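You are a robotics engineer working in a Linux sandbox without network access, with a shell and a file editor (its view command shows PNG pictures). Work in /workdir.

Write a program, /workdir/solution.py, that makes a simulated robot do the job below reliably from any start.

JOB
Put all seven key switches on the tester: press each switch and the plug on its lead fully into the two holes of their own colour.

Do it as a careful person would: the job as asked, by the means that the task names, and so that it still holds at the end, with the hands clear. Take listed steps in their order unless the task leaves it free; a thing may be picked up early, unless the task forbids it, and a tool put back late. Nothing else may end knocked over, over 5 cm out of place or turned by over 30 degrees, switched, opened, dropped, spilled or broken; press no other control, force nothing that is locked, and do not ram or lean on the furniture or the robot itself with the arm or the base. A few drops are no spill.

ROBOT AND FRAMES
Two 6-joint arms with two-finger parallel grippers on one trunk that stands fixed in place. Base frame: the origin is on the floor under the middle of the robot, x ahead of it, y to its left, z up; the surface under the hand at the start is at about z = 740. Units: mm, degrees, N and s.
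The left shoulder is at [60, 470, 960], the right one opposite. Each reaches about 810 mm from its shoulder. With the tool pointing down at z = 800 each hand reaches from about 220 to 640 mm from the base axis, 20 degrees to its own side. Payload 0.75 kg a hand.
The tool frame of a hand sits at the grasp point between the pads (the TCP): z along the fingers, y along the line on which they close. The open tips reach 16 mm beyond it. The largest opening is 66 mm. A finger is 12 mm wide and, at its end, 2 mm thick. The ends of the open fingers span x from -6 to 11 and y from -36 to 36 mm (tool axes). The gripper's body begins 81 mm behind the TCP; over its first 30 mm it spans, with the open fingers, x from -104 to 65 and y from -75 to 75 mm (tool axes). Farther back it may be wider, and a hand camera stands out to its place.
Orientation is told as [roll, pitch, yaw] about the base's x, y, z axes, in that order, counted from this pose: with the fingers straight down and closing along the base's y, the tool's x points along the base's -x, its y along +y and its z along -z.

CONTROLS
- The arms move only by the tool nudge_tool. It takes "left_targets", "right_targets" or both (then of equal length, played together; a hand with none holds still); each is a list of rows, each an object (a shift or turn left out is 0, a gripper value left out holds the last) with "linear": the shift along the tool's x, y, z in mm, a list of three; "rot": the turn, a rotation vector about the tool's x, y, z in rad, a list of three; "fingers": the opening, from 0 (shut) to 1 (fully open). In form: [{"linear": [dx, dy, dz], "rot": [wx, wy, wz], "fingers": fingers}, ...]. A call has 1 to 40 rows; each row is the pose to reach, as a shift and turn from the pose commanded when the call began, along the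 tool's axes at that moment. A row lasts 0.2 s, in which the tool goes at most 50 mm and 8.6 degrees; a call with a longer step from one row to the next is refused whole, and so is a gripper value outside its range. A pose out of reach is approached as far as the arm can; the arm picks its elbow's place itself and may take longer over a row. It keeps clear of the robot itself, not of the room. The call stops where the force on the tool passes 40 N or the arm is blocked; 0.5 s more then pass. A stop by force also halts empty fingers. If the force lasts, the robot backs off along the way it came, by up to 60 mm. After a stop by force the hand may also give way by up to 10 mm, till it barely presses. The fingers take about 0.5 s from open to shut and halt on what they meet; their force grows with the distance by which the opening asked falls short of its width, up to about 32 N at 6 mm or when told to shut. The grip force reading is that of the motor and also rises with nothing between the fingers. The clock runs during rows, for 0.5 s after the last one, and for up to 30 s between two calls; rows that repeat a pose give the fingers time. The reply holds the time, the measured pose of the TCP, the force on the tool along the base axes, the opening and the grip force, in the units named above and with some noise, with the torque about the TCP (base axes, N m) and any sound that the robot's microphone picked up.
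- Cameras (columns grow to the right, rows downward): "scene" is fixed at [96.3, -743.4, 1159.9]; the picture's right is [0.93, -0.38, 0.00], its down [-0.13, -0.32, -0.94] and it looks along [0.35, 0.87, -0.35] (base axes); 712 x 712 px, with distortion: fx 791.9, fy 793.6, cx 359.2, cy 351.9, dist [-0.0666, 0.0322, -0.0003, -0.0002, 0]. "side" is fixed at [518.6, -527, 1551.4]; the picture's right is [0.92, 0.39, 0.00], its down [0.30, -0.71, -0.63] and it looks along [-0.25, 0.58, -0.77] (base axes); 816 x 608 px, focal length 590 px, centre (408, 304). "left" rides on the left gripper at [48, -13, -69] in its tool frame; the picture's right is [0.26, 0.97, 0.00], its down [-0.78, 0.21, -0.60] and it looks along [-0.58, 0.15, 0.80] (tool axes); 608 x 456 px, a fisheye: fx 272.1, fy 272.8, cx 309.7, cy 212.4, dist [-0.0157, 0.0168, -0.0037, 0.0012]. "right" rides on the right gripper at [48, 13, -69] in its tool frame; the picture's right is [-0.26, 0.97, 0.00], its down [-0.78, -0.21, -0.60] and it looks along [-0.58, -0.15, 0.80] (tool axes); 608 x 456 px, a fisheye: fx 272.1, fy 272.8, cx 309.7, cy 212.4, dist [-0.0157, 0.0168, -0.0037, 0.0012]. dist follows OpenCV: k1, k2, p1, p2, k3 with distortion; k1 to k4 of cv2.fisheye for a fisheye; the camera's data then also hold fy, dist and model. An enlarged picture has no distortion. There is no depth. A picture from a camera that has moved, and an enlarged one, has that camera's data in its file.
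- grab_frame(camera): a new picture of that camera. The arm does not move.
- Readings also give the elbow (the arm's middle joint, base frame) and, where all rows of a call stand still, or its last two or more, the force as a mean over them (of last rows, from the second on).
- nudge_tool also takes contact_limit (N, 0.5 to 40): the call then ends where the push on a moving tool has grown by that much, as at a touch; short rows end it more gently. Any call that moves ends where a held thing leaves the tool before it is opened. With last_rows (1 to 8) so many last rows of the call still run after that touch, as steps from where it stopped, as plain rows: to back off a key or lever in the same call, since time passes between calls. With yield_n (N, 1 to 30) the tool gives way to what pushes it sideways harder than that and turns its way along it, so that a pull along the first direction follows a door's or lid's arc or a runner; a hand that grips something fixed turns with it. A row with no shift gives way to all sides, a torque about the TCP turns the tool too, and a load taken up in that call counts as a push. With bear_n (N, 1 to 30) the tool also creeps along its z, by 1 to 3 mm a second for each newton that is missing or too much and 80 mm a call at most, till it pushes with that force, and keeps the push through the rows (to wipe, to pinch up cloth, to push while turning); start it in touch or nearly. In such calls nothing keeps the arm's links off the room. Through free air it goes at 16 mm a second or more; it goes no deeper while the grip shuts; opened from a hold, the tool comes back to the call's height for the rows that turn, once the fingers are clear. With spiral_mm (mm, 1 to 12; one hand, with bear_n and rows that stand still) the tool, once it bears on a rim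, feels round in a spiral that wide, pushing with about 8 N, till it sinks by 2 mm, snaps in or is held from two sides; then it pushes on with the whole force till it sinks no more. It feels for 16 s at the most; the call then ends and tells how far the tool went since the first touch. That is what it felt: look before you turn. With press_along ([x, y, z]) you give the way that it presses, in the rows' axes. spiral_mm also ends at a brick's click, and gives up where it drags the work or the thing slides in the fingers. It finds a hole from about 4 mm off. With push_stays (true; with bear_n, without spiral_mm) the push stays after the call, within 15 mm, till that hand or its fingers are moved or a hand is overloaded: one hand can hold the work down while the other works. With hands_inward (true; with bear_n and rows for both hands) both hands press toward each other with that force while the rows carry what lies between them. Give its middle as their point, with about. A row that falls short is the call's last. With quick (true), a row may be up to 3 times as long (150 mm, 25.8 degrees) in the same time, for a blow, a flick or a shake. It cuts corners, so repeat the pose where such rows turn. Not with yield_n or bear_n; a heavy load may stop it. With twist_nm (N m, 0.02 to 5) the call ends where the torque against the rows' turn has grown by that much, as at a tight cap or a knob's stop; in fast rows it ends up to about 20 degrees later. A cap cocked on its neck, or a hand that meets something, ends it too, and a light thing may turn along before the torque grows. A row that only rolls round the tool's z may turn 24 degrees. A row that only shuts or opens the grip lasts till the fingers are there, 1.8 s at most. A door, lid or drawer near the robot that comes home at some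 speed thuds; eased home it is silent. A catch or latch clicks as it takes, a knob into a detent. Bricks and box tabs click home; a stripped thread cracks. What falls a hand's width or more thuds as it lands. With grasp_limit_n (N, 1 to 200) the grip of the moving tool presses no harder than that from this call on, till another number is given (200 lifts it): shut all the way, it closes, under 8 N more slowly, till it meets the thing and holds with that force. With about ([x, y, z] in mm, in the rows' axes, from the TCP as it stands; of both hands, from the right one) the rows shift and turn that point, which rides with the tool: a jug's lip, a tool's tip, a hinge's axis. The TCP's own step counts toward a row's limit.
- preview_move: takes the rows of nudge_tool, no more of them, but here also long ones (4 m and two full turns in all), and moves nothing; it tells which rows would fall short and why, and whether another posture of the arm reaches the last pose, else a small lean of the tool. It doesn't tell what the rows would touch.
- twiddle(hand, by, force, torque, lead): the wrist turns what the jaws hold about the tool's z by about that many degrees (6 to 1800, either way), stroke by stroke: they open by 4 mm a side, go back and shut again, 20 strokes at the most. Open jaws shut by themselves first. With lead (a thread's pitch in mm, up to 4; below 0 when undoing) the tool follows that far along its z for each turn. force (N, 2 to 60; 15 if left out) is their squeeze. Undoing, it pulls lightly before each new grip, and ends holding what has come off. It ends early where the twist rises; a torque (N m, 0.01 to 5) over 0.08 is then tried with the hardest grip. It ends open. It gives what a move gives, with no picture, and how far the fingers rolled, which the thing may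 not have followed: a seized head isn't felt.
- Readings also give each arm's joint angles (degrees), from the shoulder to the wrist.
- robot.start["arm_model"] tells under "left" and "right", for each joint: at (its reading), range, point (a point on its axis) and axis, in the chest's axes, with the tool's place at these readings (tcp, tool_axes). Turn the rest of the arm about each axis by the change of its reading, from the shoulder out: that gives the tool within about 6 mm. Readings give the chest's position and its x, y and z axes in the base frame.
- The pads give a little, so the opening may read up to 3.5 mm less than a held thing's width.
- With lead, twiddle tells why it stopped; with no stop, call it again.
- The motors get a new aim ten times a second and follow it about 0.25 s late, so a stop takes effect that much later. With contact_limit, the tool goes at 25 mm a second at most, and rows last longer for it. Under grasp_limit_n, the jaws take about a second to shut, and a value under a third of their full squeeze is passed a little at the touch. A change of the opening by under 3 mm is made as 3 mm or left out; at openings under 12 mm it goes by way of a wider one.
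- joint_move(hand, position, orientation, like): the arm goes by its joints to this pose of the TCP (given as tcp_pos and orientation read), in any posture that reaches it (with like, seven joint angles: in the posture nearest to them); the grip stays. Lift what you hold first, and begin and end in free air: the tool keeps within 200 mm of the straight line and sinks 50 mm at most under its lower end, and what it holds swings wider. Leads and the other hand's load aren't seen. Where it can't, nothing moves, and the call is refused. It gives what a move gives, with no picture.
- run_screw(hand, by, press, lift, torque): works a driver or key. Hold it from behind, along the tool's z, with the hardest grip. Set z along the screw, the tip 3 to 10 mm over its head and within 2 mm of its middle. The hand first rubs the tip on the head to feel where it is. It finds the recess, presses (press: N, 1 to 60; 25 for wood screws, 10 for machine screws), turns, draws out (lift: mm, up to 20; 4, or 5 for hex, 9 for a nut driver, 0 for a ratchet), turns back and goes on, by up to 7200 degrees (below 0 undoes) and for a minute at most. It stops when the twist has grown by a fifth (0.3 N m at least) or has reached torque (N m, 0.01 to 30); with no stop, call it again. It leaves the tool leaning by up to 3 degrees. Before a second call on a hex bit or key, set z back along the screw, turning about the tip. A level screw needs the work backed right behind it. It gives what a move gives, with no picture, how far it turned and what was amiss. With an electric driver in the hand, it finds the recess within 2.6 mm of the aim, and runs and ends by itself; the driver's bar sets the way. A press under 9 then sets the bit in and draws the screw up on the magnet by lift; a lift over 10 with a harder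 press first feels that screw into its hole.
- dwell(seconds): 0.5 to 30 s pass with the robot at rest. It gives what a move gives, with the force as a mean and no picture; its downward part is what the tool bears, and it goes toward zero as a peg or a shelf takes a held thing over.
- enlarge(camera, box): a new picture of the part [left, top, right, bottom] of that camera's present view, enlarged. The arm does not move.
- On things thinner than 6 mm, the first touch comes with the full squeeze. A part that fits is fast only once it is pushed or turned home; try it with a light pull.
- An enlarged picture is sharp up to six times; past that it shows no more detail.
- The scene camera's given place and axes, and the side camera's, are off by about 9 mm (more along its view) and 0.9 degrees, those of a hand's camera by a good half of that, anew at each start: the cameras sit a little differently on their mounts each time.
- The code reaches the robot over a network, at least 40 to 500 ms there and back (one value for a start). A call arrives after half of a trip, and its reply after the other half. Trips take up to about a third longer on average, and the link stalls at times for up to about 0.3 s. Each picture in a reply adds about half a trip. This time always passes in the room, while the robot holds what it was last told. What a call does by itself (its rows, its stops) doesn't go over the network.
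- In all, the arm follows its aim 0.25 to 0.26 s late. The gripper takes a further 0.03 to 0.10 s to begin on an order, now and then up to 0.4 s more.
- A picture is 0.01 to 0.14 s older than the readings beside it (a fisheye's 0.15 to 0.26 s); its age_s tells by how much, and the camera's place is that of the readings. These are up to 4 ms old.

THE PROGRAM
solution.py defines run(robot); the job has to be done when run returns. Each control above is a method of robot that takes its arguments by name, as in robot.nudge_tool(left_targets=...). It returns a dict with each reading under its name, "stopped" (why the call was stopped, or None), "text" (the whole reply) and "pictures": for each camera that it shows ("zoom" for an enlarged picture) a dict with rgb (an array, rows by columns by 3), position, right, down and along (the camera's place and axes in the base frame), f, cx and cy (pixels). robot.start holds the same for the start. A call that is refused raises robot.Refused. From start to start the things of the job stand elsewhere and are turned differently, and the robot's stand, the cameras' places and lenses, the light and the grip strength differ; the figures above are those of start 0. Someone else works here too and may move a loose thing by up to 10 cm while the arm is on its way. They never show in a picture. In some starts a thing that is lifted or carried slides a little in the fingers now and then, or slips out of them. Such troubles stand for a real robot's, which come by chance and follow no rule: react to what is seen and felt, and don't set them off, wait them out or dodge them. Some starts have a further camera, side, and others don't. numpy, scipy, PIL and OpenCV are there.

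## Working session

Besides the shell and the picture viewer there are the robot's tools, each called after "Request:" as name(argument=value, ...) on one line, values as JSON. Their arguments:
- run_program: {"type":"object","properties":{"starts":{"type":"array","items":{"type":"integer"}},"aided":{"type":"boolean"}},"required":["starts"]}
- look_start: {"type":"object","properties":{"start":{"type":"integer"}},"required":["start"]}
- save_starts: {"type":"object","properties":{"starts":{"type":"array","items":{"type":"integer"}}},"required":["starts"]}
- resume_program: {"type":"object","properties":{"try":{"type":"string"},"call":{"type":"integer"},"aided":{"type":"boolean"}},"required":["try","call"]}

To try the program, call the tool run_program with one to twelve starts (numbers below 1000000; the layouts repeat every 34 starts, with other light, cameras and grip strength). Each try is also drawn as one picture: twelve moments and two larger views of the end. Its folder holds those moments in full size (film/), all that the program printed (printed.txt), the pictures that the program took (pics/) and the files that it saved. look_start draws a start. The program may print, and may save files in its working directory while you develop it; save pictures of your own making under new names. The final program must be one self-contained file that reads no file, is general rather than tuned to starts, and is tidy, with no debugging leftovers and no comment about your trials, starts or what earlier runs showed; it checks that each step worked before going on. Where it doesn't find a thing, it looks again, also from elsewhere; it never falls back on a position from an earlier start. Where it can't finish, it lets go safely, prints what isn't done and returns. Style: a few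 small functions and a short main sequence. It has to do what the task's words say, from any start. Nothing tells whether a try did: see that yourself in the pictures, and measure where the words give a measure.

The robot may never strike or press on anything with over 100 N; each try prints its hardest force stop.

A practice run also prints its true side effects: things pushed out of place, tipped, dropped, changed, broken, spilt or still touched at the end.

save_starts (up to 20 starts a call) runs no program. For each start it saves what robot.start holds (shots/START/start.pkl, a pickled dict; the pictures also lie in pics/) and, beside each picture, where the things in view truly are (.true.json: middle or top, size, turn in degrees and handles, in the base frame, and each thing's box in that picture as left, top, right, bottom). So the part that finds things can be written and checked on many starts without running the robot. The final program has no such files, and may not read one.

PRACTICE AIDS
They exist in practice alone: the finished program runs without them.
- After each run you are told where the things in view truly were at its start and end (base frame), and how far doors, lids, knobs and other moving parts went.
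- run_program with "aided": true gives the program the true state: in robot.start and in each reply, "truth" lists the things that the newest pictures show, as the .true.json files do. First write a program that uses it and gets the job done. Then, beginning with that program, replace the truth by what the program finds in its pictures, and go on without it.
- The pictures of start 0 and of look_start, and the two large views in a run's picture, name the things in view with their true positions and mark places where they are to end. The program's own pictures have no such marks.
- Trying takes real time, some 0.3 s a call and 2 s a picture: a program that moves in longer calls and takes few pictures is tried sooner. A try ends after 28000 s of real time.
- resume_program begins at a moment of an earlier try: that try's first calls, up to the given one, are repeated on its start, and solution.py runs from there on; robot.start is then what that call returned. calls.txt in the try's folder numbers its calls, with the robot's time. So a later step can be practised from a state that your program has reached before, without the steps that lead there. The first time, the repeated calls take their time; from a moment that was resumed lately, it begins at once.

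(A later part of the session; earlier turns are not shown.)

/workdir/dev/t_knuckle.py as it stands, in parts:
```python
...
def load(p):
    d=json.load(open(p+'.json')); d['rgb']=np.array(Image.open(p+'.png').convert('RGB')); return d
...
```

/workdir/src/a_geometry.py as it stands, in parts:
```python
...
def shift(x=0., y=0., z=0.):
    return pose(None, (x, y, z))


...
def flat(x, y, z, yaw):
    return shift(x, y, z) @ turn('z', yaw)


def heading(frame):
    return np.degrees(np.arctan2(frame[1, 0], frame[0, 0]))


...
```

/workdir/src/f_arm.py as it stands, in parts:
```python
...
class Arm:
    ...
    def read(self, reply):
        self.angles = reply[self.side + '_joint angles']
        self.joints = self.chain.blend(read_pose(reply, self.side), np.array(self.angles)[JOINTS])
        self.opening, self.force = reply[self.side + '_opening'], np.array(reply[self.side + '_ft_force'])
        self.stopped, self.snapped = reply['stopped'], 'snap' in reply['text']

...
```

```bash
cd /workdir && cat src/f_arm.py
```

```text
# ---------------------------------------------------------------- the arms

JOINTS = [0, 1, 3, 4, 5, 6]
DOWN = pose(np.diag([-1., 1., -1.]))
OPEN, WRIST, STRETCH = 66., 200., 606.
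STIFFNESS = np.array([2.8, 7., 7.3, 1.27, 3.5, .6])


class Trouble(Exception):
    """A step did not work out; the job may be taken up again from what is seen."""


def hand(yaw, pitch, roll=0.):
    """A hand that leans forward by pitch, toward the heading yaw."""
    return turn('ZXY', [yaw, roll, -pitch]) @ DOWN


def read_pose(reply, side):
    return shift(*reply[side + '_tcp_pos']) @ turn('xyz', reply[side + '_orientation']) @ DOWN


class Chain:
    """The kinematics of one arm, with joints in degrees."""

    def __init__(self, start, side):
        model, chest = start['arm_model'][side], pose(np.array(start['chest axes']).T, start['chest position'])
        self.zero, self.limits = np.array(model['at'])[JOINTS], np.array(model['range'])[JOINTS]
        self.points = apply(chest, np.array(model['point'])[JOINTS])
        self.axes = unit(np.array(model['axis'])[JOINTS] @ chest[:3, :3].T)
        self.end = chest @ pose(Rotation.from_matrix(np.array(model['tool_axes']).T).as_matrix(), model['tcp'])

    def links(self, joints):
        frames = [np.eye(4)]
        for axis, point, angle in zip(self.axes, self.points, np.radians(joints - self.zero)):
            rotation = cv2.Rodrigues(axis * angle)[0]
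            frames.append(frames[-1] @ pose(rotation, point - rotation @ point))
        return np.array(frames[1:])

    def forward(self, joints):
        return self.links(joints)[-1] @ self.end

    def jacobian(self, joints):
        """The tool's motion (mm and degrees, base axes) for a degree of each joint, and its pose."""
        links = self.links(joints)
        tool, axes = links[-1] @ self.end, (links[:, :3, :3] @ self.axes[..., None])[..., 0]
        arms = tool[:3, 3] - apply(links, self.points[:, None])[:, 0]
        return np.vstack([np.radians(np.cross(axes, arms)).T, axes.T]), tool

    def misses(self, target, joints, weight):
        slopes, tool = self.jacobian(joints)
        weights = np.array([1, 1, 1, weight, weight, weight])
        twist = np.degrees(cv2.Rodrigues(target[:3, :3] @ tool[:3, :3].T)[0].ravel())
        return slopes * weights[:, None], np.r_[target[:3, 3] - tool[:3, 3], twist] * weights

    def blend(self, target, joints):
        """The joints that best agree with the rounded readings of both the tool and the joints."""
        slopes, miss = self.misses(target, joints, 2.)
        return joints + np.linalg.solve(slopes.T @ slopes + 4 * np.eye(6), slopes.T @ miss)

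    def inverse(self, target, joints):
        for _ in range(40):
            slopes, miss = self.misses(target, joints, 3.)
            if np.abs(miss).max() < .01:
                break
            step = np.linalg.solve(slopes.T @ slopes + .01 * np.eye(6), slopes.T @ miss)
            joints = np.clip(joints + step * min(1, 15 / np.abs(step).max()), *self.limits.T)
        return joints


class Knowledge:
    """Where the tester stands (x, y, yaw) and how far each joint is from its reading, as a Kalman filter."""

    OFFSETS = {'left': slice(3, 9), 'right': slice(9, 15)}

    def __init__(self):
        self.state = np.r_[480., np.zeros(14)]
        self.cover = np.diag(np.r_[30, 30, 5, [.7, .7, .7, 2.2, 2.2, 2.5] * 2] ** 2)

    def tester(self, state=None):
        x, y, yaw = (self.state if state is None else state)[:3]
        return flat(x, y, TABLE + HOLE_HEIGHT, yaw)

    def loosen(self, part, spread):
        self.cover[part, part] += np.diag(np.square(spread))

    @staticmethod
    def slopes(predict, state):
        back = inv(predict(state))
        return np.array([to_twist(back @ predict(state + step)) for step in 1e-3 * np.eye(15)]).T / 1e-3

    def expect(self, predict):
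        slopes = self.slopes(predict, self.state)
        return predict(self.state), slopes @ self.cover @ slopes.T

    def learn(self, predict, fit):
        state = self.state
        for _ in range(3):
            slopes = self.slopes(predict, state)
            gain = self.cover @ slopes.T @ inv(slopes @ self.cover @ slopes.T + fit.cover)
            state = self.state + gain @ (to_twist(inv(predict(state)) @ fit.pose) + slopes @ (state - self.state))
        self.state, self.cover = state, self.cover - gain @ slopes @ self.cover


class Arm:
    """One arm with its camera.  Its poses are true ones; friction and sag are made up for, joint by joint."""

    def __init__(self, robot, side, known):
        self.robot, self.side, self.known = robot, side, known
        self.chain, self.lens = Chain(robot.start, side), View(robot.start['pictures'][side])
        self.nominal = inv(read_pose(robot.start, side)) @ self.lens.given
        self.mount = inv(fit_fingers(self.lens, self.nominal, OPEN).pose)
        self.lags = np.array([[-.15, -2.6, -.55, -.1, -.1, -.1], [.15, -.35, .05, .1, .1, .1]])
        self.aim, self.sighted = None, None
        self.read(robot.start)

    def read(self, reply):
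        self.angles = reply[self.side + '_joint angles']
        self.joints = self.chain.blend(read_pose(reply, self.side), np.array(self.angles)[JOINTS])
        self.opening, self.force = reply[self.side + '_opening'], np.array(reply[self.side + '_ft_force'])
        self.stopped, self.snapped = reply['stopped'], 'snap' in reply['text']

    def offsets(self, state=None):
        return (self.known.state if state is None else state)[Knowledge.OFFSETS[self.side]]

    def tool(self, state=None):
        return self.chain.forward(self.joints + self.offsets(state))

    def camera(self, state=None):
        return self.tool(state) @ self.mount

    def joints_for(self, target, near=None):
        return self.chain.inverse(target, (self.joints if near is None else near) + self.offsets()) - self.offsets()

    def wrist(self, tools):
        return tools[..., :3, 3] - WRIST * tools[..., :3, 2] - self.chain.points[1]

    def strain(self, tools):
        """How near each pose is to a stretched arm, a straight wrist or a joint's stop; over 1 is too near."""
        wrist = self.wrist(tools)
        reach, out = norm(wrist, axis=-1), unit(wrist * [1, 1, 0])
        slope = (np.arcsin(wrist[..., 2] / reach) - np.arccos(np.minimum(reach / STRETCH, 1)))[..., None]
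        down = (tools[..., :3, 2] * (out * np.sin(slope) - [0, 0, 1] * np.cos(slope))).sum(-1)
        aside = np.abs(np.cross(out, tools[..., :3, 2])[..., 2])
        bend = np.degrees(np.where(down > 0, np.hypot(down, aside), aside + down))
        twist = np.degrees(np.arccos(np.clip(np.cross(out, tools[..., :3, 1])[..., 2], -1, 1)))
        return np.max([(reach - 485) / 100, (32 - bend) / 22, (twist - 90) / 55, (140 - wrist[..., 0]) / 70], 0)

    def drawn_in(self, tool, reach=590):
        wrist = self.wrist(tool)
        spare = np.sqrt(max(reach ** 2 - wrist[2] ** 2, 0)) - norm(wrist[:2])
        return shift(*unit(wrist[:2]) * min(spare, 0)) @ tool

    def anchor(self):
        """Give the arm an absolute command, from which all later rows are counted."""
        aim = self.joints + self.lags.mean(0)
        command = self.chain.forward(aim)
        angles = Rotation.from_matrix((command @ DOWN)[:3, :3]).as_euler('xyz', degrees=True)
        self.read(self.robot.joint_move(hand=self.side, position=command[:3, 3].tolist(),
                                        orientation=angles.tolist(), like=self.angles))
        self.aim = aim

    def send(self, aims, opening=None):
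        """Play these aims of the joints, a row each."""
        if self.aim is None:
            self.anchor()
        poses = [self.chain.forward(self.aim)]
        for aim in aims:
            poses += between(poses[-1], self.chain.forward(aim), 45, 8)
        self.aim = None
        for first in range(1, len(poses), 40):
            twists = [to_twist(inv(poses[first - 1]) @ frame) for frame in poses[first:first + 40]]
            rows = [dict(linear=twist[:3].tolist(), rot=np.radians(twist[3:]).tolist(),
                         **({} if opening is None else {'fingers': opening / OPEN})) for twist in twists]
            self.read(self.robot.nudge_tool(**{self.side + '_targets': rows}))
            if self.stopped:
                raise Trouble(f'the {self.side} arm was stopped: {self.stopped}')
        self.aim = aims[-1]

    def follow(self, *waypoints, opening=None, pace=25):
        """Go straight from waypoint to waypoint, then ease the joints so that they do not creep."""
        path, here = [self.joints], self.tool()
        for target in waypoints:
            for frame in between(here, target, pace, 5):
                path.append(self.joints_for(self.drawn_in(frame), path[-1]))
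            here = target
        ways = np.clip(np.diff(path, axis=0) / .03, -1, 1)
        aims = path[1:] + self.lags.mean(0) + ways * (self.lags[1] - self.lags[0]) / 2
        self.send([*aims, aims[-1], aims[-1], path[-1] + self.lags.mean(0)], opening)
        short = np.clip(path[-1] - self.joints, -.5, .5)
        self.lags += [.1, .4, .2, 0, 0, 0] * short * [ways[-1] < -.99, ways[-1] > .99]
        self.lags[1] = np.maximum(self.lags[1], self.lags[0])

    def press(self, target, point, force):
        """Head for the target with the joints wound up so far that they exert this force at the point."""
        joints = self.joints_for(target)
        slopes, tool = self.chain.jacobian(joints + self.offsets())
        torques = (np.degrees(slopes[:3]).T @ force + slopes[3:].T @ np.cross(point - tool[:3, 3], force)) / 1000
        way = np.clip((joints - self.joints) / .1, -1, 1)
        self.ease(joints + self.lags.mean(0) + way * (self.lags[1] - self.lags[0]) / 2 + torques / STIFFNESS)

    def ease(self, aim=None):
        """Take the joints' aims slowly to these, or else to where the arm bears on nothing."""
        aim = self.joints + self.lags.mean(0) if aim is None else aim
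        self.send([*np.linspace(aim if self.aim is None else self.aim, aim, 5)[1:], aim, aim])

    def grip(self, opening):
        self.send([self.joints + self.lags.mean(0)] * 4, opening)

    def look(self, points, margin=8):
        """An enlarged picture of the region that holds these points."""
        pixels = self.lens.project(apply(inv(self.camera()), points))
        size = np.array(self.lens.value.shape[::-1])
        low = np.clip(pixels.min(0) - margin, 0, size - 60)
        high = np.clip(pixels.max(0) + margin, low + 60, size)
        view = View(self.robot.enlarge(camera=self.side, box=[int(v) for v in (*low, *high)])['pictures']['zoom'])
        self.joints = self.chain.inverse(view.given @ inv(self.nominal), self.joints)
        return view

    def unhidden(self, frame):
        """A test for which points, given in this frame, the fingers leave in sight."""
        local = inv(self.tool()) @ frame
        return lambda points: ~hidden_by_fingers(apply(local, points), self.mount[:3, 3], self.opening)

    def sight_tester(self, view, keep=None, least=25):
        """Correct what is known of arm and tester from the panels in this picture; tells whether they fit."""
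        if self.sighted is not None:
            drift = .02 + .004 * min(norm(self.joints - self.sighted), 40)
            self.known.loosen(Knowledge.OFFSETS[self.side], drift * np.array([.5, .5, .5, 1, 1, 1]))
        self.sighted = self.joints

        def predict(state):
            return inv(self.camera(state)) @ self.known.tester(state)

        prior, cover = self.known.expect(predict)
        cover = 4 * cover + covariance((.5, .5, .5, .05, .05, .05))
        outline = restricted(tester_outline(view), lambda points: view.inside(view.project(apply(prior, points)), -40))
        outline = restricted(outline, self.unhidden(self.known.tester()))
        outline = outline if keep is None else restricted(outline, keep)
        fit = refine(view, prior, prior, cover, lambda _: outline, (12, 6, 3, 3))
        if fit.agree < .55:
            rough = search(lambda poses: tester_score(view, poses), prior, cover / 2, 10)[0]
            fit = max(fit, refine(view, rough, prior, cover, lambda _: outline, (8, 5, 3, 3)), key=lambda f: f.agree)
        if fit.agree < .4 or fit.count < least:
            return False
        self.known.learn(predict, fit)
        return True
```

```bash
cd /workdir && cat src/g_job.py; cat dev/hooks.py dev/exp5.py dev/build.py
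```

```text
# ---------------------------------------------------------------- looking

def block(frame, xs, ys, zs):
    return apply(frame, [(x, y, z) for x in xs for y in ys for z in zs])


def level(frame):
    return flat(*frame[:3, 3], heading(frame))


def seat(known, colour, kind):
    """Where a part is when it is home."""
    return known.tester() @ shift(-SHAPES[kind].seat, STATIONS[colour] + HOLE_SIDE[kind], 0)


def lookout(arm, back, out, height, pitch):
    """A hand's pose over the table: so far before the tester's face and so far out to the arm's own side."""
    tester, y = arm.known.tester(), out * np.sign(arm.chain.points[1, 1])
    x = tester[0, 3] - (y - tester[1, 3]) * tester[1, 0] - back
    return shift(x, y, TABLE + height) @ hand(0, pitch)


def find_tester(arm):
    """Search the table for the tester, from one place after another."""
    grid = np.array([(x, y, yaw) for x in range(340, 660, 8) for y in range(-260, 260, 10) for yaw in range(-18, 19, 3)])
    poses = shift(z=TABLE + HOLE_HEIGHT) @ from_twist(np.insert(grid, [2, 2, 2], 0, axis=1))
    for out, pitch in ((130, 38), (200, 45), (130, 30)):
        arm.follow(shift(300, out * np.sign(arm.chain.points[1, 1]), 1030) @ hand(0, pitch), opening=OPEN)
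        view = arm.look(block(shift(0, arm.tool()[1, 3], TABLE), (400, 600), (-300, 300), (0, 70)))
        if arm.known.cover[0, 0] < 100 and arm.sight_tester(view, least=120):
            return
        arm.known.state[:3] = grid[tester_score(view, inv(arm.camera()) @ poses).argmax()]
        arm.known.loosen(slice(0, 3), (30, 30, 5))
        if arm.sight_tester(view, least=120):
            return
    raise Trouble('the tester was not found')


def fit_part(arm, view, colour, kind, prior, spread):
    """Fit a part near its expected pose; the result is in base axes."""
    camera = arm.camera()
    start, visible = inv(camera) @ prior, arm.unhidden(prior)
    rough = search(lambda poses: part_score(view, poses, colour, kind), start, spread, 6, 200)[0]
    fit = max((refine(view, first, start, spread, lambda f: restricted(part_outline(view, f, colour, kind), visible),
                      (10, 6, 3, 3)) for first in (start, rough)), key=lambda f: f.agree)
    return fit._replace(pose=camera @ fit.pose)


def spot_parts(arm, region, colours):
    """Candidates (colour, score, kind, pose) for the parts that lie in this region of the table."""
    view = arm.look(region)
    arm.known.loosen(slice(0, 3), (.5, .5, .1))
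    arm.sight_tester(view)
    back, camera = inv(arm.known.tester()), arm.camera()
    xs, ys = (np.arange(low - 20, high + 20, 2) for low, high in zip(region.min(0)[:2], region.max(0)[:2]))
    ground = np.dstack(np.meshgrid(xs, ys, TABLE + 9.))
    free = ~behind_tester(apply(back, ground), (back @ camera)[:3, 3])
    return [(colour, *found) for colour in colours for found in lying_parts(view, camera, colour, ground, free)]


def choose_parts(candidates, known, seated):
    """The likeliest pose of each loose part.  The white ones come last, since other parts have pale noses."""
    parts = {key: seat(known, *key) for key in seated}
    for colour, score, kind, frame in sorted(candidates, key=lambda found: (found[0] == 'white', -found[1])):
        taken = [block(other, (0, 15, 30) if name[1] == 'switch' else (0,), (0,), (0,))
                 for name, other in parts.items() if colour in (name[0], 'white')]
        if score > .85 and (colour, kind) not in parts and all(norm(p - frame[:3, 3], axis=1).min() > 14 for p in taken):
            parts[colour, kind] = frame
    return {key: frame for key, frame in parts.items() if key not in seated}


def survey(arms, seated):
    """Where the loose parts lie.  Where one is missing, the arms look again from other places."""
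    wanted = {(colour, kind) for colour in STATIONS for kind in SHAPES} - seated
    candidates, parts = [], {}
    for ahead, aside, height in ((0, 0, 320), (70, 40, 280), (-30, -40, 260)):
        for arm in arms:
            for back, out, depth in ((230, 140, 10), (170, 400, 110)):
                target = lookout(arm, back - ahead, out + aside, height, 12)
                arm.follow(target, opening=OPEN, pace=35)
                region = block(shift(target[0, 3] + back, target[1, 3], TABLE), (-290, depth), (-165, 165), (0,))
                candidates += spot_parts(arm, region, {colour for colour, _ in wanted - set(parts)})
        parts = choose_parts(candidates, arms[0].known, seated)
        if set(parts) == wanted:
            break
    return parts


# ---------------------------------------------------------------- planning

PITCHES, ROLLS = np.arange(5, 41, 5), np.arange(-25, 26, 5)
MATE = {'switch': 'plug', 'plug': 'switch'}
MATE_SIDE = {'switch': -1, 'plug': 1}
Move = namedtuple('Move', 'cost arm colour kind pitch goal')


def grasp(kind, pitch):
    """The tool, in a lying part's frame, with the fingertips just over the table."""
    rotation = hand(0, pitch)
    height = {'switch': 2.5, 'plug': 1.2}[kind] - SHAPES[kind].half[2] - (rotation[:3, :3] @ FINGER['heel'])[2]
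    middle = rotation[:3, :3] @ [3.3, 0, 0]
    ahead = middle[0] + (height + middle[2]) * np.tan(np.radians(pitch))
    return shift({'switch': -1, 'plug': -4}[kind] - ahead, 0, height) @ rotation


def jaws(kind):
    return 2 * SHAPES[kind].half[1] + 16


def hand_points(opening):
    """Points on the fingers' edges and on the gripper's underside, in tool axes."""
    edges = [along(at[tip], at[root], 7, 0) for at in (finger(-1, opening), finger(1, opening))
             for tip, root in (('outer toe', 'outer front'), ('outer heel', 'outer back'))]
    return np.vstack(edges + [block(np.eye(4), np.linspace(-104, 65, 7), (-75, 0, 75), (-81,))])


def effort(arm, kind, frames):
    """How hard it is to hold a part in each of these frames at each pitch; over 1 cannot be done."""
    tools = frames[..., None, :, :] @ np.array([grasp(kind, pitch) for pitch in PITCHES])
    points = apply(inv(arm.known.tester()) @ tools, hand_points(jaws(kind)))
    hits = ((points > (-2, -313, -100)) & (points < (135, 313, HOLE_HEIGHT + 3))).all(-1).any(-1)
    return np.maximum(arm.strain(tools), 0) + 2 * hits


def seating(arm, colour, kind):
    """For each pitch, the effort of holding a part in its seat, and the seat at the best roll."""
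    frames = seat(arm.known, colour, kind) @ turn_each('x', ROLLS)
    efforts = effort(arm, kind, frames)
    best = (efforts + .012 * np.abs(ROLLS)[:, None]).argmin(0)
    return efforts[best, np.arange(len(PITCHES))], frames[best]


def direct_move(arms, colour, kind, frame):
    """The easiest way to take a part from where it lies to its seat."""
    moves = []
    for arm in arms:
        efforts, goals = seating(arm, colour, kind)
        costs = np.maximum(efforts, effort(arm, kind, level(frame)))
        moves += [Move(cost, arm, colour, kind, pitch, goal) for cost, pitch, goal in zip(costs, PITCHES, goals)]
    return min(moves, key=lambda move: move.cost + .008 * abs(move.pitch - 22))


def footprint(ends):
    """Points (x, y) along a switch, its lead and its plug, given one or both of the ends' poses by kind."""
    kind, first = next(iter(ends.items()))
    second = ends.get(MATE[kind], first @ shift(y=52 * MATE_SIDE[kind]))
    corners = np.vstack([block(first, (-20, -125), (0,), (0,)), block(second, (-125, -20), (0,), (0,))])
    share = np.linspace(0, 1, 15)[:, None]
    lead = np.hstack([(1 - share) ** 3, 3 * share * (1 - share) ** 2, 3 * share ** 2 * (1 - share), share ** 3]) @ corners
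    bodies = [block(frame, np.linspace(-10, SHAPES[name].tip, 5), (0,), (0,))
              for name, frame in ((kind, first), (MATE[kind], second))]
    return np.vstack([lead, *bodies])[:, :2]


def footprints(parts):
    return {colour: footprint({kind: frame for (c, kind), frame in parts.items() if c == colour})
            for colour in {colour for colour, _ in parts}}


def lane(known, colour):
    """Points (x, y) over the piece of table on which a station's plug and lead come to lie."""
    return block(seat(known, colour, 'switch'), np.linspace(-110, 20, 10), np.linspace(-85, 0, 7), (0,))[:, :2]


def gap(points, others):
    """For each set of points, how near it comes to the others."""
    return cKDTree(others).query(points, distance_upper_bound=80)[0].min(-1).clip(max=80)


def places(known, kind, bounds):
    """Poses in which a part can be laid on the table with its lead and mate, and their footprints."""
    grid = [(x, y, TABLE + SHAPES[kind].half[2], 0, 0, yaw) for x in np.arange(bounds[0, 0] + 60, 620, 20)
            for y in np.arange(*bounds[:, 1], 20) for yaw in range(-40, 41, 20)]
    frames = from_twist(grid)
    points = apply(frames, np.pad(footprint({kind: np.eye(4)}), ((0, 0), (0, 1))))
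    local = apply(inv(known.tester()), points)
    fits = ((points[..., :2] > bounds[0]) & (points[..., :2] < bounds[1])).all((1, 2))
    fits &= ((local[..., 0] < -25) | (np.abs(local[..., 1]) > 350)).all(1) & (local[..., 0] < 90).all(1)
    return frames[fits], points[fits, :, :2]


def side_move(arms, parts, seated, bounds, colour, reserved, depth=0):
    """The best way to lay a set down off the reserved points, or first to shift a set that is in the way."""
    known, prints = arms[0].known, footprints(parts)
    earlier = [other for other in list(STATIONS)[:list(STATIONS).index(colour)] if other in prints]
    fixed = np.vstack([reserved, *footprints({key: seat(known, *key) for key in seated}).values()])
    best = Move(np.inf, *[None] * 5), None
    for kind in [kind for kind in SHAPES if (colour, kind) in parts]:
        frames, points = places(known, kind, bounds)
        efforts = {arm: effort(arm, kind, frames) for arm in arms}
        onward = np.min([np.maximum(efforts[arm], seating(arm, colour, kind)[0]).min(1) for arm in arms], 0)
        gaps = np.array([gap(points, prints[other]) for other in prints if other != colour] + [gap(points, fixed)])
        costs = 3 * (gaps[:-1] < 28).sum(0) + 100 * (gaps[-1] < 28) + .6 * ramp(-gaps.min(0), -55, -28)
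        costs += np.where(onward > .95, 1.5 if earlier else 10, .4 * onward) + 1.5 * (kind == 'plug')
        costs += np.any([gap(points, lane(known, other)) < 22 for other in earlier], 0)
        costs += .6 * bool(earlier) * ramp(-np.abs(points[..., 1]).min(1), -140, -70) + .3 * np.abs(frames[:, 1, 0])
        for arm in arms:
            hard = np.maximum(efforts[arm], effort(arm, kind, level(parts[colour, kind])))
            total = costs[:, None] + np.where(hard > 1, 100 * hard, .5 * hard) + .004 * np.abs(PITCHES - 20)
            spot, pitch = np.unravel_index(total.argmin(), total.shape)
            if total.min() < best[0].cost:
                best = Move(total.min(), arm, colour, kind, PITCHES[pitch], frames[spot]), points[spot]
    if best[0].cost > 100:
        raise Trouble(f'there is no way to shift the {colour} set')
    blocking = [other for other in prints if other != colour and gap(best[1], prints[other]) < 28]
    if blocking and depth < 3:
        return side_move(arms, parts, seated, bounds, blocking[0], np.vstack([reserved, best[1]]), depth + 1)
    return best[0]


# ---------------------------------------------------------------- handling

def pick(arm, colour, kind, frame, pitch):
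    """Take a part off the table; returns its pose in the tool."""
    hold, shape, spread = grasp(kind, pitch), SHAPES[kind], (6, 6, 3, 12, 8, 8)
    route = [shift(z=130) @ level(frame) @ hold]
    for height in (60, 24):
        arm.follow(*route, shift(z=height) @ level(frame) @ hold, opening=jaws(kind))
        view = arm.look(block(frame, (-26, shape.tip + 8), (-20, 20), (-12, 14)))
        fit = fit_part(arm, view, colour, kind, frame, spread)
        if fit.agree < .5:
            raise Trouble(f'the {colour} {kind} is not where it was')
        frame, route, spread = fit.pose, [], (3, 3, 2, 8, 5, 4)
    target = level(frame) @ hold
    arm.follow(shift(z=5) @ target)
    for _ in range(4):
        arm.follow(target)
        if norm(arm.tool()[:3, 3] - target[:3, 3]) < 1.5:
            break
    held = inv(arm.tool()) @ frame
    arm.grip(0)
    if not -4 < arm.opening - 2 * shape.half[1] < 1:
        raise Trouble(f'the {colour} {kind} was not gripped')
    return shift(*held[:3, 3] * [1, 0, 1]) @ pose(inv(hold)[:3, :3])


def aloft(arm, frame, held):
    """The tool's pose for a part carried high: nose up where that helps the arm to reach."""
    tools = frame @ turn_each('y', (0, -10, -20, -30)) @ inv(held)
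    return arm.drawn_in(tools[np.argmin(np.maximum(norm(arm.wrist(tools), axis=1), 560))], 580)


def carry(arm, kind, held, end):
    """Lift a part till its mate hangs free, and come down so that the mate lies down beside it."""
    def over(frame, steps, roll):
        base = flat(*frame[:2, 3], TABLE, heading(frame))
        return [aloft(arm, base @ shift(x, y * MATE_SIDE[kind], z) @ turn('x', roll), held) for x, y, z in steps]

    start, roll = arm.tool() @ held, to_twist(inv(level(end)) @ end)[3]
    arm.follow(shift(z=35) @ arm.tool(), *over(start, [(0, 15, 110), (25, 30, 190), (10, 30, 290)], 0), pace=20)
    arm.follow(*over(end, [(20, 25, 290), (60, 25, 270), (60, 25, 255)], roll), pace=20)
    arm.follow(*over(end, [(60, 25, 205), (0, 10, 145)], roll), shift(z=TABLE + 75 - end[2, 3]) @ end @ shift(-10) @ inv(held),
               shift(z=6) @ end @ inv(held), pace=12)


def let_go(arm):
    """Unload the arm, open the fingers a little and rise."""
    arm.ease()
    arm.grip(min(arm.opening + 12, OPEN))
    arm.follow(shift(-8, 0, 40) @ arm.tool(), shift(-25, 0, 110) @ arm.tool(), pace=15)


def lay_down(arm, held, frame):
    for _ in range(2):
        arm.follow(frame @ inv(held), pace=5)
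    let_go(arm)


def sight_held(arm, colour, kind, held, spread):
    """Look at the held part and the tester together; returns the part's pose in the tool."""
    home, shape = seat(arm.known, colour, kind) @ shift(SHAPES[kind].seat), SHAPES[kind]
    view = arm.look(np.vstack([block(home, (0,), (-70, 70), (-30, 40)), block(arm.tool() @ held, (-22, 12), (-14, 14), (-14, 14))]))
    fit = fit_part(arm, view, colour, kind, arm.tool() @ held, spread)
    if fit.agree < .5:
        raise Trouble(f'the {colour} {kind} is not seen in the fingers')
    held = inv(arm.tool()) @ fit.pose
    back, eye = inv(fit.pose) @ arm.known.tester(), (inv(fit.pose) @ arm.camera())[:3, 3]
    arm.known.loosen(slice(0, 3), (.5, .5, .1))
    if not arm.sight_tester(view, lambda points: ~shape.hides(apply(back, points), eye, 1)):
        raise Trouble('the tester is not where it was')
    return held


def insert(arm, colour, kind, held, roll):
    """Feel the held part into its hole and press it home."""
    shape, bias = SHAPES[kind], np.zeros(2)
    length = shape.tip - shape.seat

    def at(depth, side=0., height=0.):
        return seat(arm.known, colour, kind) @ shift(depth - length, side, height) @ turn('x', roll) @ inv(held)

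    def tip():
        return (inv(seat(arm.known, colour, kind) @ shift(shape.seat)) @ arm.tool() @ held @ shift(shape.tip))[:3, 3]

    def in_hole(depth):
        return tip()[0] > depth and norm(tip()[1:]) < 1.8

    arm.follow(at(-13))
    held = sight_held(arm, colour, kind, held, (3, .7, 3, 1.5, 8, 2))
    for attempt in range(24):
        arm.follow(at(-5, *bias))
        if attempt % 4 == 0:
            held = sight_held(arm, colour, kind, held, (1.5, .5, 1.5, .7, 4, .7))
        arm.follow(at(1.5, *bias), pace=1.5)
        bias = np.clip(bias - .35 * tip()[1:], -3, 3)
        for depth, least in ((4, -1.5), (7, .8)):
            if in_hole(least):
                arm.follow(at(depth, *bias), pace=1)
        for force in (6, 11, 16, 20, 24, 28):
            if not in_hole(1.8) or tip()[0] > length + 5 or norm(arm.force) > 33:
                break
            arm.press(at(min(tip()[0] + 3, length)), (arm.tool() @ held)[:3, 3], force * arm.known.tester()[:3, 0])
            if arm.snapped:
                return
        if tip()[0] > length - 1.5:
            return
    raise Trouble(f'the {colour} {kind} did not go in')


def fit(move, frame, tethered):
    """Take a part to its hole and press it home."""
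    arm, kind = move.arm, move.kind
    before = move.goal @ shift(SHAPES[kind].seat - SHAPES[kind].tip - 13)
    held = pick(arm, move.colour, kind, frame, move.pitch)
    if tethered:
        arm.follow(shift(-5, 0, 30) @ arm.tool(), shift(-12) @ before @ inv(held), pace=12)
    else:
        carry(arm, kind, held, before)
    insert(arm, move.colour, kind, held, to_twist(inv(level(move.goal)) @ move.goal)[3])
    let_go(arm)


def relay(move, frame):
    held = pick(move.arm, move.colour, move.kind, frame, move.pitch)
    carry(move.arm, move.kind, held, move.goal)
    lay_down(move.arm, held, move.goal)


def withdraw(arm):
    arm.follow(shift(z=max(0, 930 - arm.tool()[2, 3])) @ arm.tool(), lookout(arm, 170, 400, 320, 12), opening=OPEN, pace=35)


# ================= development hooks
import pickle as _pk, time as _tm
np.set_printoptions(precision=2, suppress=True, linewidth=200)
_N = [0]
_refine = refine
def _draw(view, fit, outline, tag):
    im = getattr(view, 'im', None)
    if im is None:
        im = view.im = np.ascontiguousarray(view.rgb[:, :, ::-1].astype(np.uint8)); _N[0] += 1; view.n = _N[0]
    for p, _, _, _ in outline:
        for u in view.project(apply(fit.pose, p)):
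            if view.inside(u): cv2.circle(im, tuple(np.round(u * 16).astype(int).tolist()), 14, (255, 0, 255), -1, cv2.LINE_AA, 4)
    view.rows = getattr(view, 'rows', 0) + 1
    cv2.putText(im, '%s %.2f %d' % (tag, fit.agree, fit.count), (4, 14 * view.rows), 0, .45, (0, 255, 255))
    cv2.imwrite('fit_%03d.jpg' % view.n, im)
def refine(view, start, prior, spread, outline, reaches):
    import sys
    fit = _refine(view, start, prior, spread, outline, reaches)
    tag = sys._getframe(1).f_code.co_name
    _draw(view, fit, outline(fit.pose), tag)
    if VERBOSE: print('   fit', view.n, tag, 'agree %.2f n %d' % (fit.agree, fit.count), 'cam move', to_twist(prior @ inv(fit.pose)), 'model move', to_twist(inv(prior) @ fit.pose))
    return fit
VERBOSE = True
def peek(robot, p, half, cam='scene'):
    c = robot.start['pictures'][cam] if cam in robot.start.get('pictures', {}) else dict(position=np.array([96.3, -743.4, 1159.9]), right=[.9267, -.3759, 0], down=[-.1302, -.3211, -.9381], along=[.3526, .8693, -.3465], f=791.9, cx=359.2, cy=351.9)
    q = np.array([c['right'], c['down'], c['along']]) @ (np.array(p) - c['position'])
    u = q[:2] / q[2] * c['f'] + [c['cx'], c['cy']]; h = half * c['f'] / q[2]
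    b = np.clip([u[0] - h, u[1] - h, u[0] + h, u[1] + h], 0, 712 if cam == 'scene' else 608)
    im = robot.enlarge(camera=cam, box=[int(x) for x in b])['pictures']['zoom']['rgb']
    _N[0] += 1; cv2.imwrite('fit_%03d.jpg' % _N[0], im[:, :, ::-1])
_send = Arm.send
_read = Arm.read
SENDLOG = False
def _r(self, reply):
    self.reply = reply; _read(self, reply)
Arm.read = _r

def run(robot):
    global VERBOSE; VERBOSE=False
    t=_tm.time()
    known=Knowledge(); arms=[Arm(robot,s,known) for s in ('left','right')]
    for arm in arms: withdraw(arm)
    for arm in arms:
        find_tester(arm); withdraw(arm)
    print(known.state,_tm.time()-t,_tm.process_time())
    global choose_parts,lying_parts
    _c=choose_parts; _l=lying_parts; log=[]
    def lying_parts(view,camera,colour,ground,free):
        if not log or log[-1][0] is not view: log.append((view,camera,ground,free))
        return _l(view,camera,colour,ground,free)
    parts=survey(arms,set())
    print(len(parts),'parts',len(log),'views',_tm.time()-t,_tm.process_time())
    _pk.dump(dict(views=[(v.rgb.astype(np.uint8),v.focal,v.centre,c,g[[0,-1],[0,-1]]) for v,c,g,f in log],parts=parts,state=known.state,chains=[a.chain.__dict__ for a in arms]),open('log.pkl','wb'))
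import sys,glob
t=''.join(open(f).read() for f in sorted(glob.glob('/workdir/src/*.py')))
for f in sys.argv[1:]: t+=open(f).read()
open('/workdir/solution.py','w').write(t)
compile(t,'solution.py','exec')
```

View /workdir/start0/pics/000_side.png

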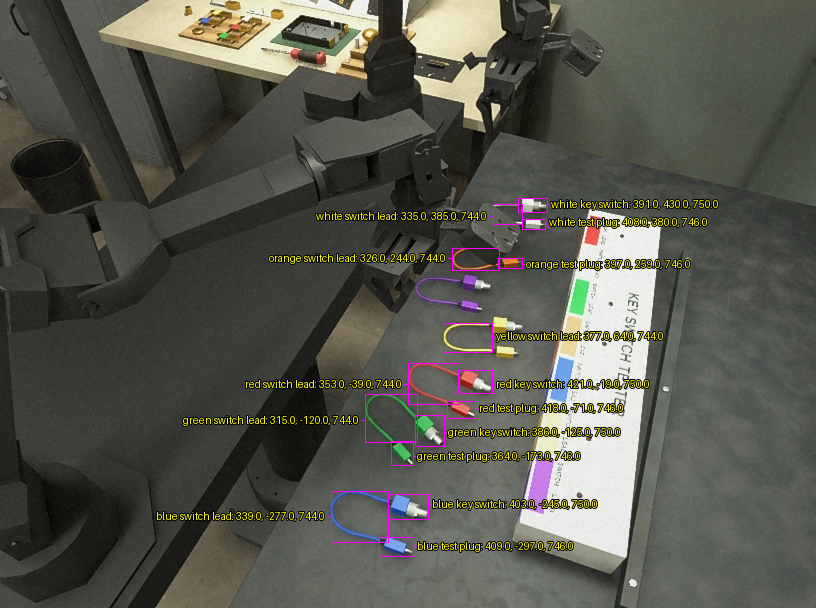

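```bash
cd /workdir && cat dev/common.py dev/mont.py dev/t_map.py; ls runs/021_start0 runs/021_start0/pics | head -60; cat runs/021_start0/printed.txt; cat runs/021_start0/calls.txt | head -30; python3 -c "
import json,glob
f=sorted(glob.glob('shots/0/pics/*.true.json'));print(f)
for t in json.load(open(f[0]))['things']: print(t)
"
```

```text
import sys,pickle,time,glob,json,os; sys.path.insert(0,'dev')
for _f in sorted(glob.glob('src/*.py')): exec(compile(open(_f).read(),_f,'exec'))
import mont
np.set_printoptions(precision=2,suppress=True,linewidth=200)
def rd(rep,side): return pose(Rotation.from_euler('xyz',rep[side+'_orientation'],degrees=True).as_matrix()@np.diag([-1,1,-1]),rep[side+'_tcp_pos'])
def canvas(v,k=2): return cv2.resize(v.rgb[:,:,::-1].astype(np.uint8),None,fx=k,fy=k)
def dots(im,v,pts,col=(255,255,0),k=2,r=20):
    for u in v.project(pts):
        if v.inside(u): cv2.circle(im,tuple(np.round((u*k+(k-1)/2)*16).astype(int).tolist()),r,col,-1,cv2.LINE_AA,4)
    return im
def draw(v,T,outline,im=None,col=(255,255,0),k=2):
    if im is None: im=canvas(v,k)
    for p,_,_,_ in outline: dots(im,v,apply(T,p),col,k)
    return im
import cv2,sys,numpy as np
def montage(fs,out,cols=3,size=608):
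    ims=[]
    for f in fs:
        im=cv2.imread(f) if isinstance(f,str) else f
        k=size/max(im.shape[:2]); im=cv2.resize(im,None,fx=k,fy=k,interpolation=cv2.INTER_AREA if k<1 else cv2.INTER_CUBIC)
        c=np.zeros((size,size,3),np.uint8); c[:im.shape[0],:im.shape[1]]=im[:size,:size]
        if isinstance(f,str): cv2.putText(c,f.split('/')[-1][:-4],(5,size-8),0,0.6,(0,255,255),1)
        ims.append(c)
    while len(ims)%cols: ims.append(np.zeros_like(ims[0]))
    cv2.imwrite(out,np.vstack([np.hstack(ims[i:i+cols]) for i in range(0,len(ims),cols)]))
if __name__=='__main__':
    montage(sys.argv[4:],sys.argv[1],int(sys.argv[2]),int(sys.argv[3]))
exec(open('dev/common.py').read())
ims=[]
for s in map(int,sys.argv[1:]):
    start=pickle.load(open(f'shots/{s}/start.pkl','rb'))
    cam='side' if 'side' in start['pictures'] else 'scene'
    v=View(start['pictures'][cam])
    ys,xs=np.meshgrid(np.arange(900.,-900,-2),np.arange(800.,100,-2))
    g=np.dstack([xs,ys,0*xs+745])
    im=np.ascontiguousarray(sample(v.rgb,v.project(apply(inv(v.given),g)))[:,:,::-1].astype(np.uint8))
    for x in range(200,800,100): cv2.putText(im,str(x),(0,(800-x)//2+4),0,.4,(0,255,255))
    for y in range(-800,900,200): cv2.putText(im,str(y),((900-y)//2-10,345),0,.4,(0,255,255))
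    cv2.putText(im,'%d %s'%(s,cam),(40,20),0,.6,(255,255,255))
    ims.append(im)
cv2.imwrite('tmp/a.png',np.vstack([np.hstack(ims[i:i+2]) for i in range(0,len(ims),2)]))
runs/021_start0:
calls.txt
film
film.png
fit_001.jpg
fit_002.jpg
fit_003.jpg
fit_004.jpg
fit_005.jpg
fit_006.jpg
fit_007.jpg
fit_008.jpg
log.pkl
pics
printed.txt
solution.py

runs/021_start0/pics:
000_left.json
000_left.png
000_right.json
000_right.png
000_scene.json
000_scene.png
000_side.json
000_side.png
008_zoom.json
008_zoom.png
012_zoom.json
012_zoom.png
016_zoom.json
016_zoom.png
018_zoom.json
018_zoom.png
021_zoom.json
021_zoom.png
023_zoom.json
023_zoom.png
[527.81  79.13   4.05  -0.54  -0.     0.77   1.71  -1.4    2.51  -0.44   0.06   0.86   0.06  -0.85   1.87] 9.136619329452515 1.207538098
14 parts 4 views 18.36661696434021 2.830055197
1 1.3 s joint_move
2 4.1 s nudge_tool
3 5.2 s joint_move
4 8.6 s nudge_tool
5 12.3 s nudge_tool
6 12.6 s enlarge
7 16.5 s nudge_tool
8 20.2 s nudge_tool
9 20.5 s enlarge
10 24.2 s nudge_tool
11 27.3 s nudge_tool
12 27.6 s enlarge
13 31.3 s nudge_tool
14 31.7 s enlarge
15 35.3 s nudge_tool
16 35.6 s enlarge
17 39.3 s nudge_tool
18 39.6 s enlarge
['shots/0/pics/000_left.true.json', 'shots/0/pics/000_right.true.json', 'shots/0/pics/000_scene.true.json', 'shots/0/pics/000_side.true.json']
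{'name': 'red switch lead', 'centre': [353.0, -39.0, 744.0], 'corners': [[327.0, -55.0, 742.0], [397.0, -69.0, 746.0], [395.0, -16.0, 750.0], [327.0, -16.0, 742.0]], 'top_z': 750.0, 'box': [119, 26, 166, 87]}
{'name': 'red key switch', 'centre': [421.0, -19.0, 750.0], 'size': [20.0, 20.0, 56.0], 'yaw': -96.0, 'tilt': 90, 'foot_top_z': [740.0, 760.0], 'box': [135, 77, 157, 115]}
{'name': 'red test plug', 'centre': [418.0, -71.0, 746.0], 'size': [13.0, 13.0, 46.0], 'yaw': -96.0, 'tilt': 90, 'foot_top_z': [740.0, 753.0], 'box': [114, 75, 131, 105]}
{'name': 'white switch lead', 'centre': [335.0, 385.0, 744.0], 'corners': [[302.0, 392.0, 742.0], [316.0, 359.0, 742.0], [388.0, 374.0, 746.0], [366.0, 422.0, 750.0]], 'top_z': 750.0, 'box': [389, 82, 434, 139]}
{'name': 'white key switch', 'centre': [391.0, 430.0, 750.0], 'size': [20.0, 20.0, 56.0], 'yaw': -74.0, 'tilt': 90, 'foot_top_z': [740.0, 760.0], 'box': [414, 133, 435, 169]}
{'name': 'white test plug', 'centre': [408.0, 380.0, 746.0], 'size': [13.0, 13.0, 46.0], 'yaw': -74.0, 'tilt': 90, 'foot_top_z': [740.0, 753.0], 'box': [386, 136, 399, 164]}
{'name': 'green switch lead', 'centre': [315.0, -120.0, 744.0], 'corners': [[283.0, -126.0, 742.0], [345.0, -163.0, 746.0], [363.0, -114.0, 750.0], [296.0, -92.0, 742.0]], 'top_z': 750.0, 'box': [80, -1, 133, 66]}
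{'name': 'green key switch', 'centre': [386.0, -125.0, 750.0], 'size': [20.0, 20.0, 56.0], 'yaw': -117.0, 'tilt': 90, 'foot_top_z': [740.0, 760.0], 'box': [87, 52, 112, 88]}
{'name': 'green test plug', 'centre': [364.0, -173.0, 746.0], 'size': [13.0, 13.0, 46.0], 'yaw': -117.0, 'tilt': 90, 'foot_top_z': [740.0, 753.0], 'box': [74, 42, 92, 69]}
{'name': 'orange switch lead', 'centre': [326.0, 244.0, 744.0], 'corners': [[294.0, 246.0, 742.0], [310.0, 215.0, 742.0], [379.0, 248.0, 746.0], [346.0, 288.0, 750.0]], 'top_z': 750.0, 'box': [305, 45, 354, 106]}
{'name': 'orange key switch', 'centre': [368.0, 302.0, 750.0], 'size': [20.0, 20.0, 56.0], 'yaw': -58.0, 'tilt': 90, 'foot_top_z': [740.0, 760.0], 'box': [345, 92, 364, 130]}
{'name': 'orange test plug', 'centre': [397.0, 259.0, 746.0], 'size': [13.0, 13.0, 46.0], 'yaw': -58.0, 'tilt': 90, 'foot_top_z': [740.0, 753.0], 'box': [313, 104, 327, 133]}
{'name': 'blue switch lead', 'centre': [339.0, -277.0, 744.0], 'corners': [[311.0, -259.0, 742.0], [316.0, -296.0, 742.0], [388.0, -298.0, 746.0], [377.0, -247.0, 750.0]], 'top_z': 750.0, 'box': [28, 11, 75, 76]}
{'name': 'blue key switch', 'centre': [403.0, -245.0, 750.0], 'size': [20.0, 20.0, 56.0], 'yaw': -86.0, 'tilt': 90, 'foot_top_z': [740.0, 760.0], 'box': [41, 55, 69, 98]}
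{'name': 'blue test plug', 'centre': [409.0, -297.0, 746.0], 'size': [13.0, 13.0, 46.0], 'yaw': -86.0, 'tilt': 90, 'foot_top_z': [740.0, 753.0], 'box': [32, 61, 53, 94]}
{'name': 'yellow switch lead', 'centre': [377.0, 64.0, 744.0], 'corners': [[346.0, 75.0, 742.0], [354.0, 40.0, 742.0], [429.0, 53.0, 746.0], [408.0, 101.0, 750.0]], 'top_z': 750.0, 'box': [175, 48, 223, 108]}
```

```bash
cd /workdir && cat > dev/t_surv.py <<'EOF'
exec(open('dev/common.py').read())
def truth(s):
    out={}
    for f in glob.glob(f'shots/{s}/pics/*.true.json'):
        for t in json.load(open(f))['things']:
            n=t['name'].split()
            if 'yaw' in t and n[-1] in('switch','plug'):
                out[n[0],n[-1]]=flat(*t['centre'],t['yaw']+90)@shift(-10 if n[-1]=='switch' else -1)
    return out
if __name__=='__main__':
  for d in sys.argv[1:]:
    s=int(d.split('start')[1].strip('/'))%34
    L=pickle.load(open(d+'/log.pkl','rb')); T=truth(s)
    print(d,L['state'][:3])
    for k,f in L['parts'].items():
        if k in T: print('  ',k,f[:2,3],'err',(f[:2,3]-T[k][:2,3]),'%.1f'%((heading(f)-heading(T[k])+180)%360-180))
EOF
python3 dev/t_surv.py runs/021_start*
```

```text
runs/021_start0 [524.33  78.86   3.93]
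   ('blue', 'switch') [ 391.64 -246.1 ] err [-1.39 -0.4 ] -2.6
   ('red', 'switch') [411.27 -20.36] err [ 0.22 -2.41] -2.5
   ('green', 'switch') [ 377.6  -122.01] err [ 0.51 -1.55] -1.9
   ('blue', 'plug') [ 405.43 -296.07] err [-2.57  1.  ] -1.5
   ('orange', 'switch') [358.43 296.74] err [-1.09  0.04] -4.0
   ('green', 'plug') [ 362.12 -172.91] err [-0.99 -0.36] -2.2
   ('orange', 'plug') [395.4  258.54] err [-0.76  0.07] -3.2
   ('red', 'plug') [416.78 -71.25] err [-0.23 -0.36] -2.1
   ('white', 'plug') [407.14 380.1 ] err [0.11 0.38] 1.5
   ('white', 'switch') [383.51 427.43] err [2.12 0.19] -1.1
runs/021_start1 [507.11 -46.9    5.37]
   ('blue', 'switch') [ 393.27 -324.04] err [-2.85  0.53] 1.3
   ('orange', 'switch') [344.02 211.36] err [-5.28  0.78] -0.3
   ('green', 'plug') [ 352.21 -264.82] err [-3.83  1.89] -0.7
   ('green', 'switch') [ 358.09 -214.14] err [-2.35 -0.06] 1.0
   ('blue', 'plug') [ 411.36 -373.28] err [-3.65  0.88] 1.8
   ('red', 'plug') [ 418.97 -166.31] err [-4.04  0.59] 0.6
   ('red', 'switch') [ 412.38 -113.25] err [-4.68  0.71] -0.5
   ('orange', 'plug') [366.87 163.08] err [-5.16  0.32] -0.2
   ('white', 'plug') [371.9  298.27] err [-5.11  0.42] -1.8
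   ('white', 'switch') [355.1  346.57] err [-3.03 -0.86] 1.3
runs/021_start2 [494.35  -2.07   2.04]
   ('green', 'switch') [ 324.99 -217.  ] err [-2.18  0.31] -2.0
   ('red', 'switch') [ 282.87 -114.62] err [-2.15  0.08] -0.5
   ('orange', 'switch') [348.13 211.11] err [1.87 3.26] 0.6
   ('orange', 'plug') [332.29 161.01] err [2.16 3.52] -0.1
   ('green', 'plug') [ 309.5  -268.05] err [-1.62  0.48] -0.6
   ('red', 'plug') [ 295.73 -165.75] err [-3.27 -0.68] -1.3
   ('blue', 'switch') [ 423.78 -407.01] err [-1.93 -2.6 ] 0.0
   ('blue', 'plug') [ 403.74 -455.31] err [-2.43 -0.87] -0.0
   ('white', 'plug') [443.89 341.  ] err [4.68 1.62] -0.2
   ('white', 'switch') [404.32 375.68] err [6.2  1.84] 0.9
runs/021_start3 [551.03 139.4    0.18]
   ('blue', 'plug') [ 373.78 -242.87] err [0.74 3.83] -1.7
   ('red', 'switch') [486.38  25.49] err [ 0.44 -2.73] -4.2
   ('green', 'switch') [316.35 -76.75] err [-1.19 -0.49] -3.8
   ('orange', 'switch') [476.86 285.05] err [4.43 1.97] 1.7
   ('green', 'plug') [ 341.59 -122.31] err [-2.46  0.02] -2.2
   ('blue', 'switch') [ 376.5  -194.97] err [-1.93 -0.9 ] -2.6
   ('orange', 'plug') [504.45 240.43] err [3.4  2.76] -3.1
   ('red', 'plug') [472.54 -25.04] err [-1.56 -1.47] -2.3
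   ('white', 'plug') [414.39 412.78] err [4.39 1.78] -2.8
   ('white', 'switch') [404.75 464.51] err [5.75 1.51] -0.4
```

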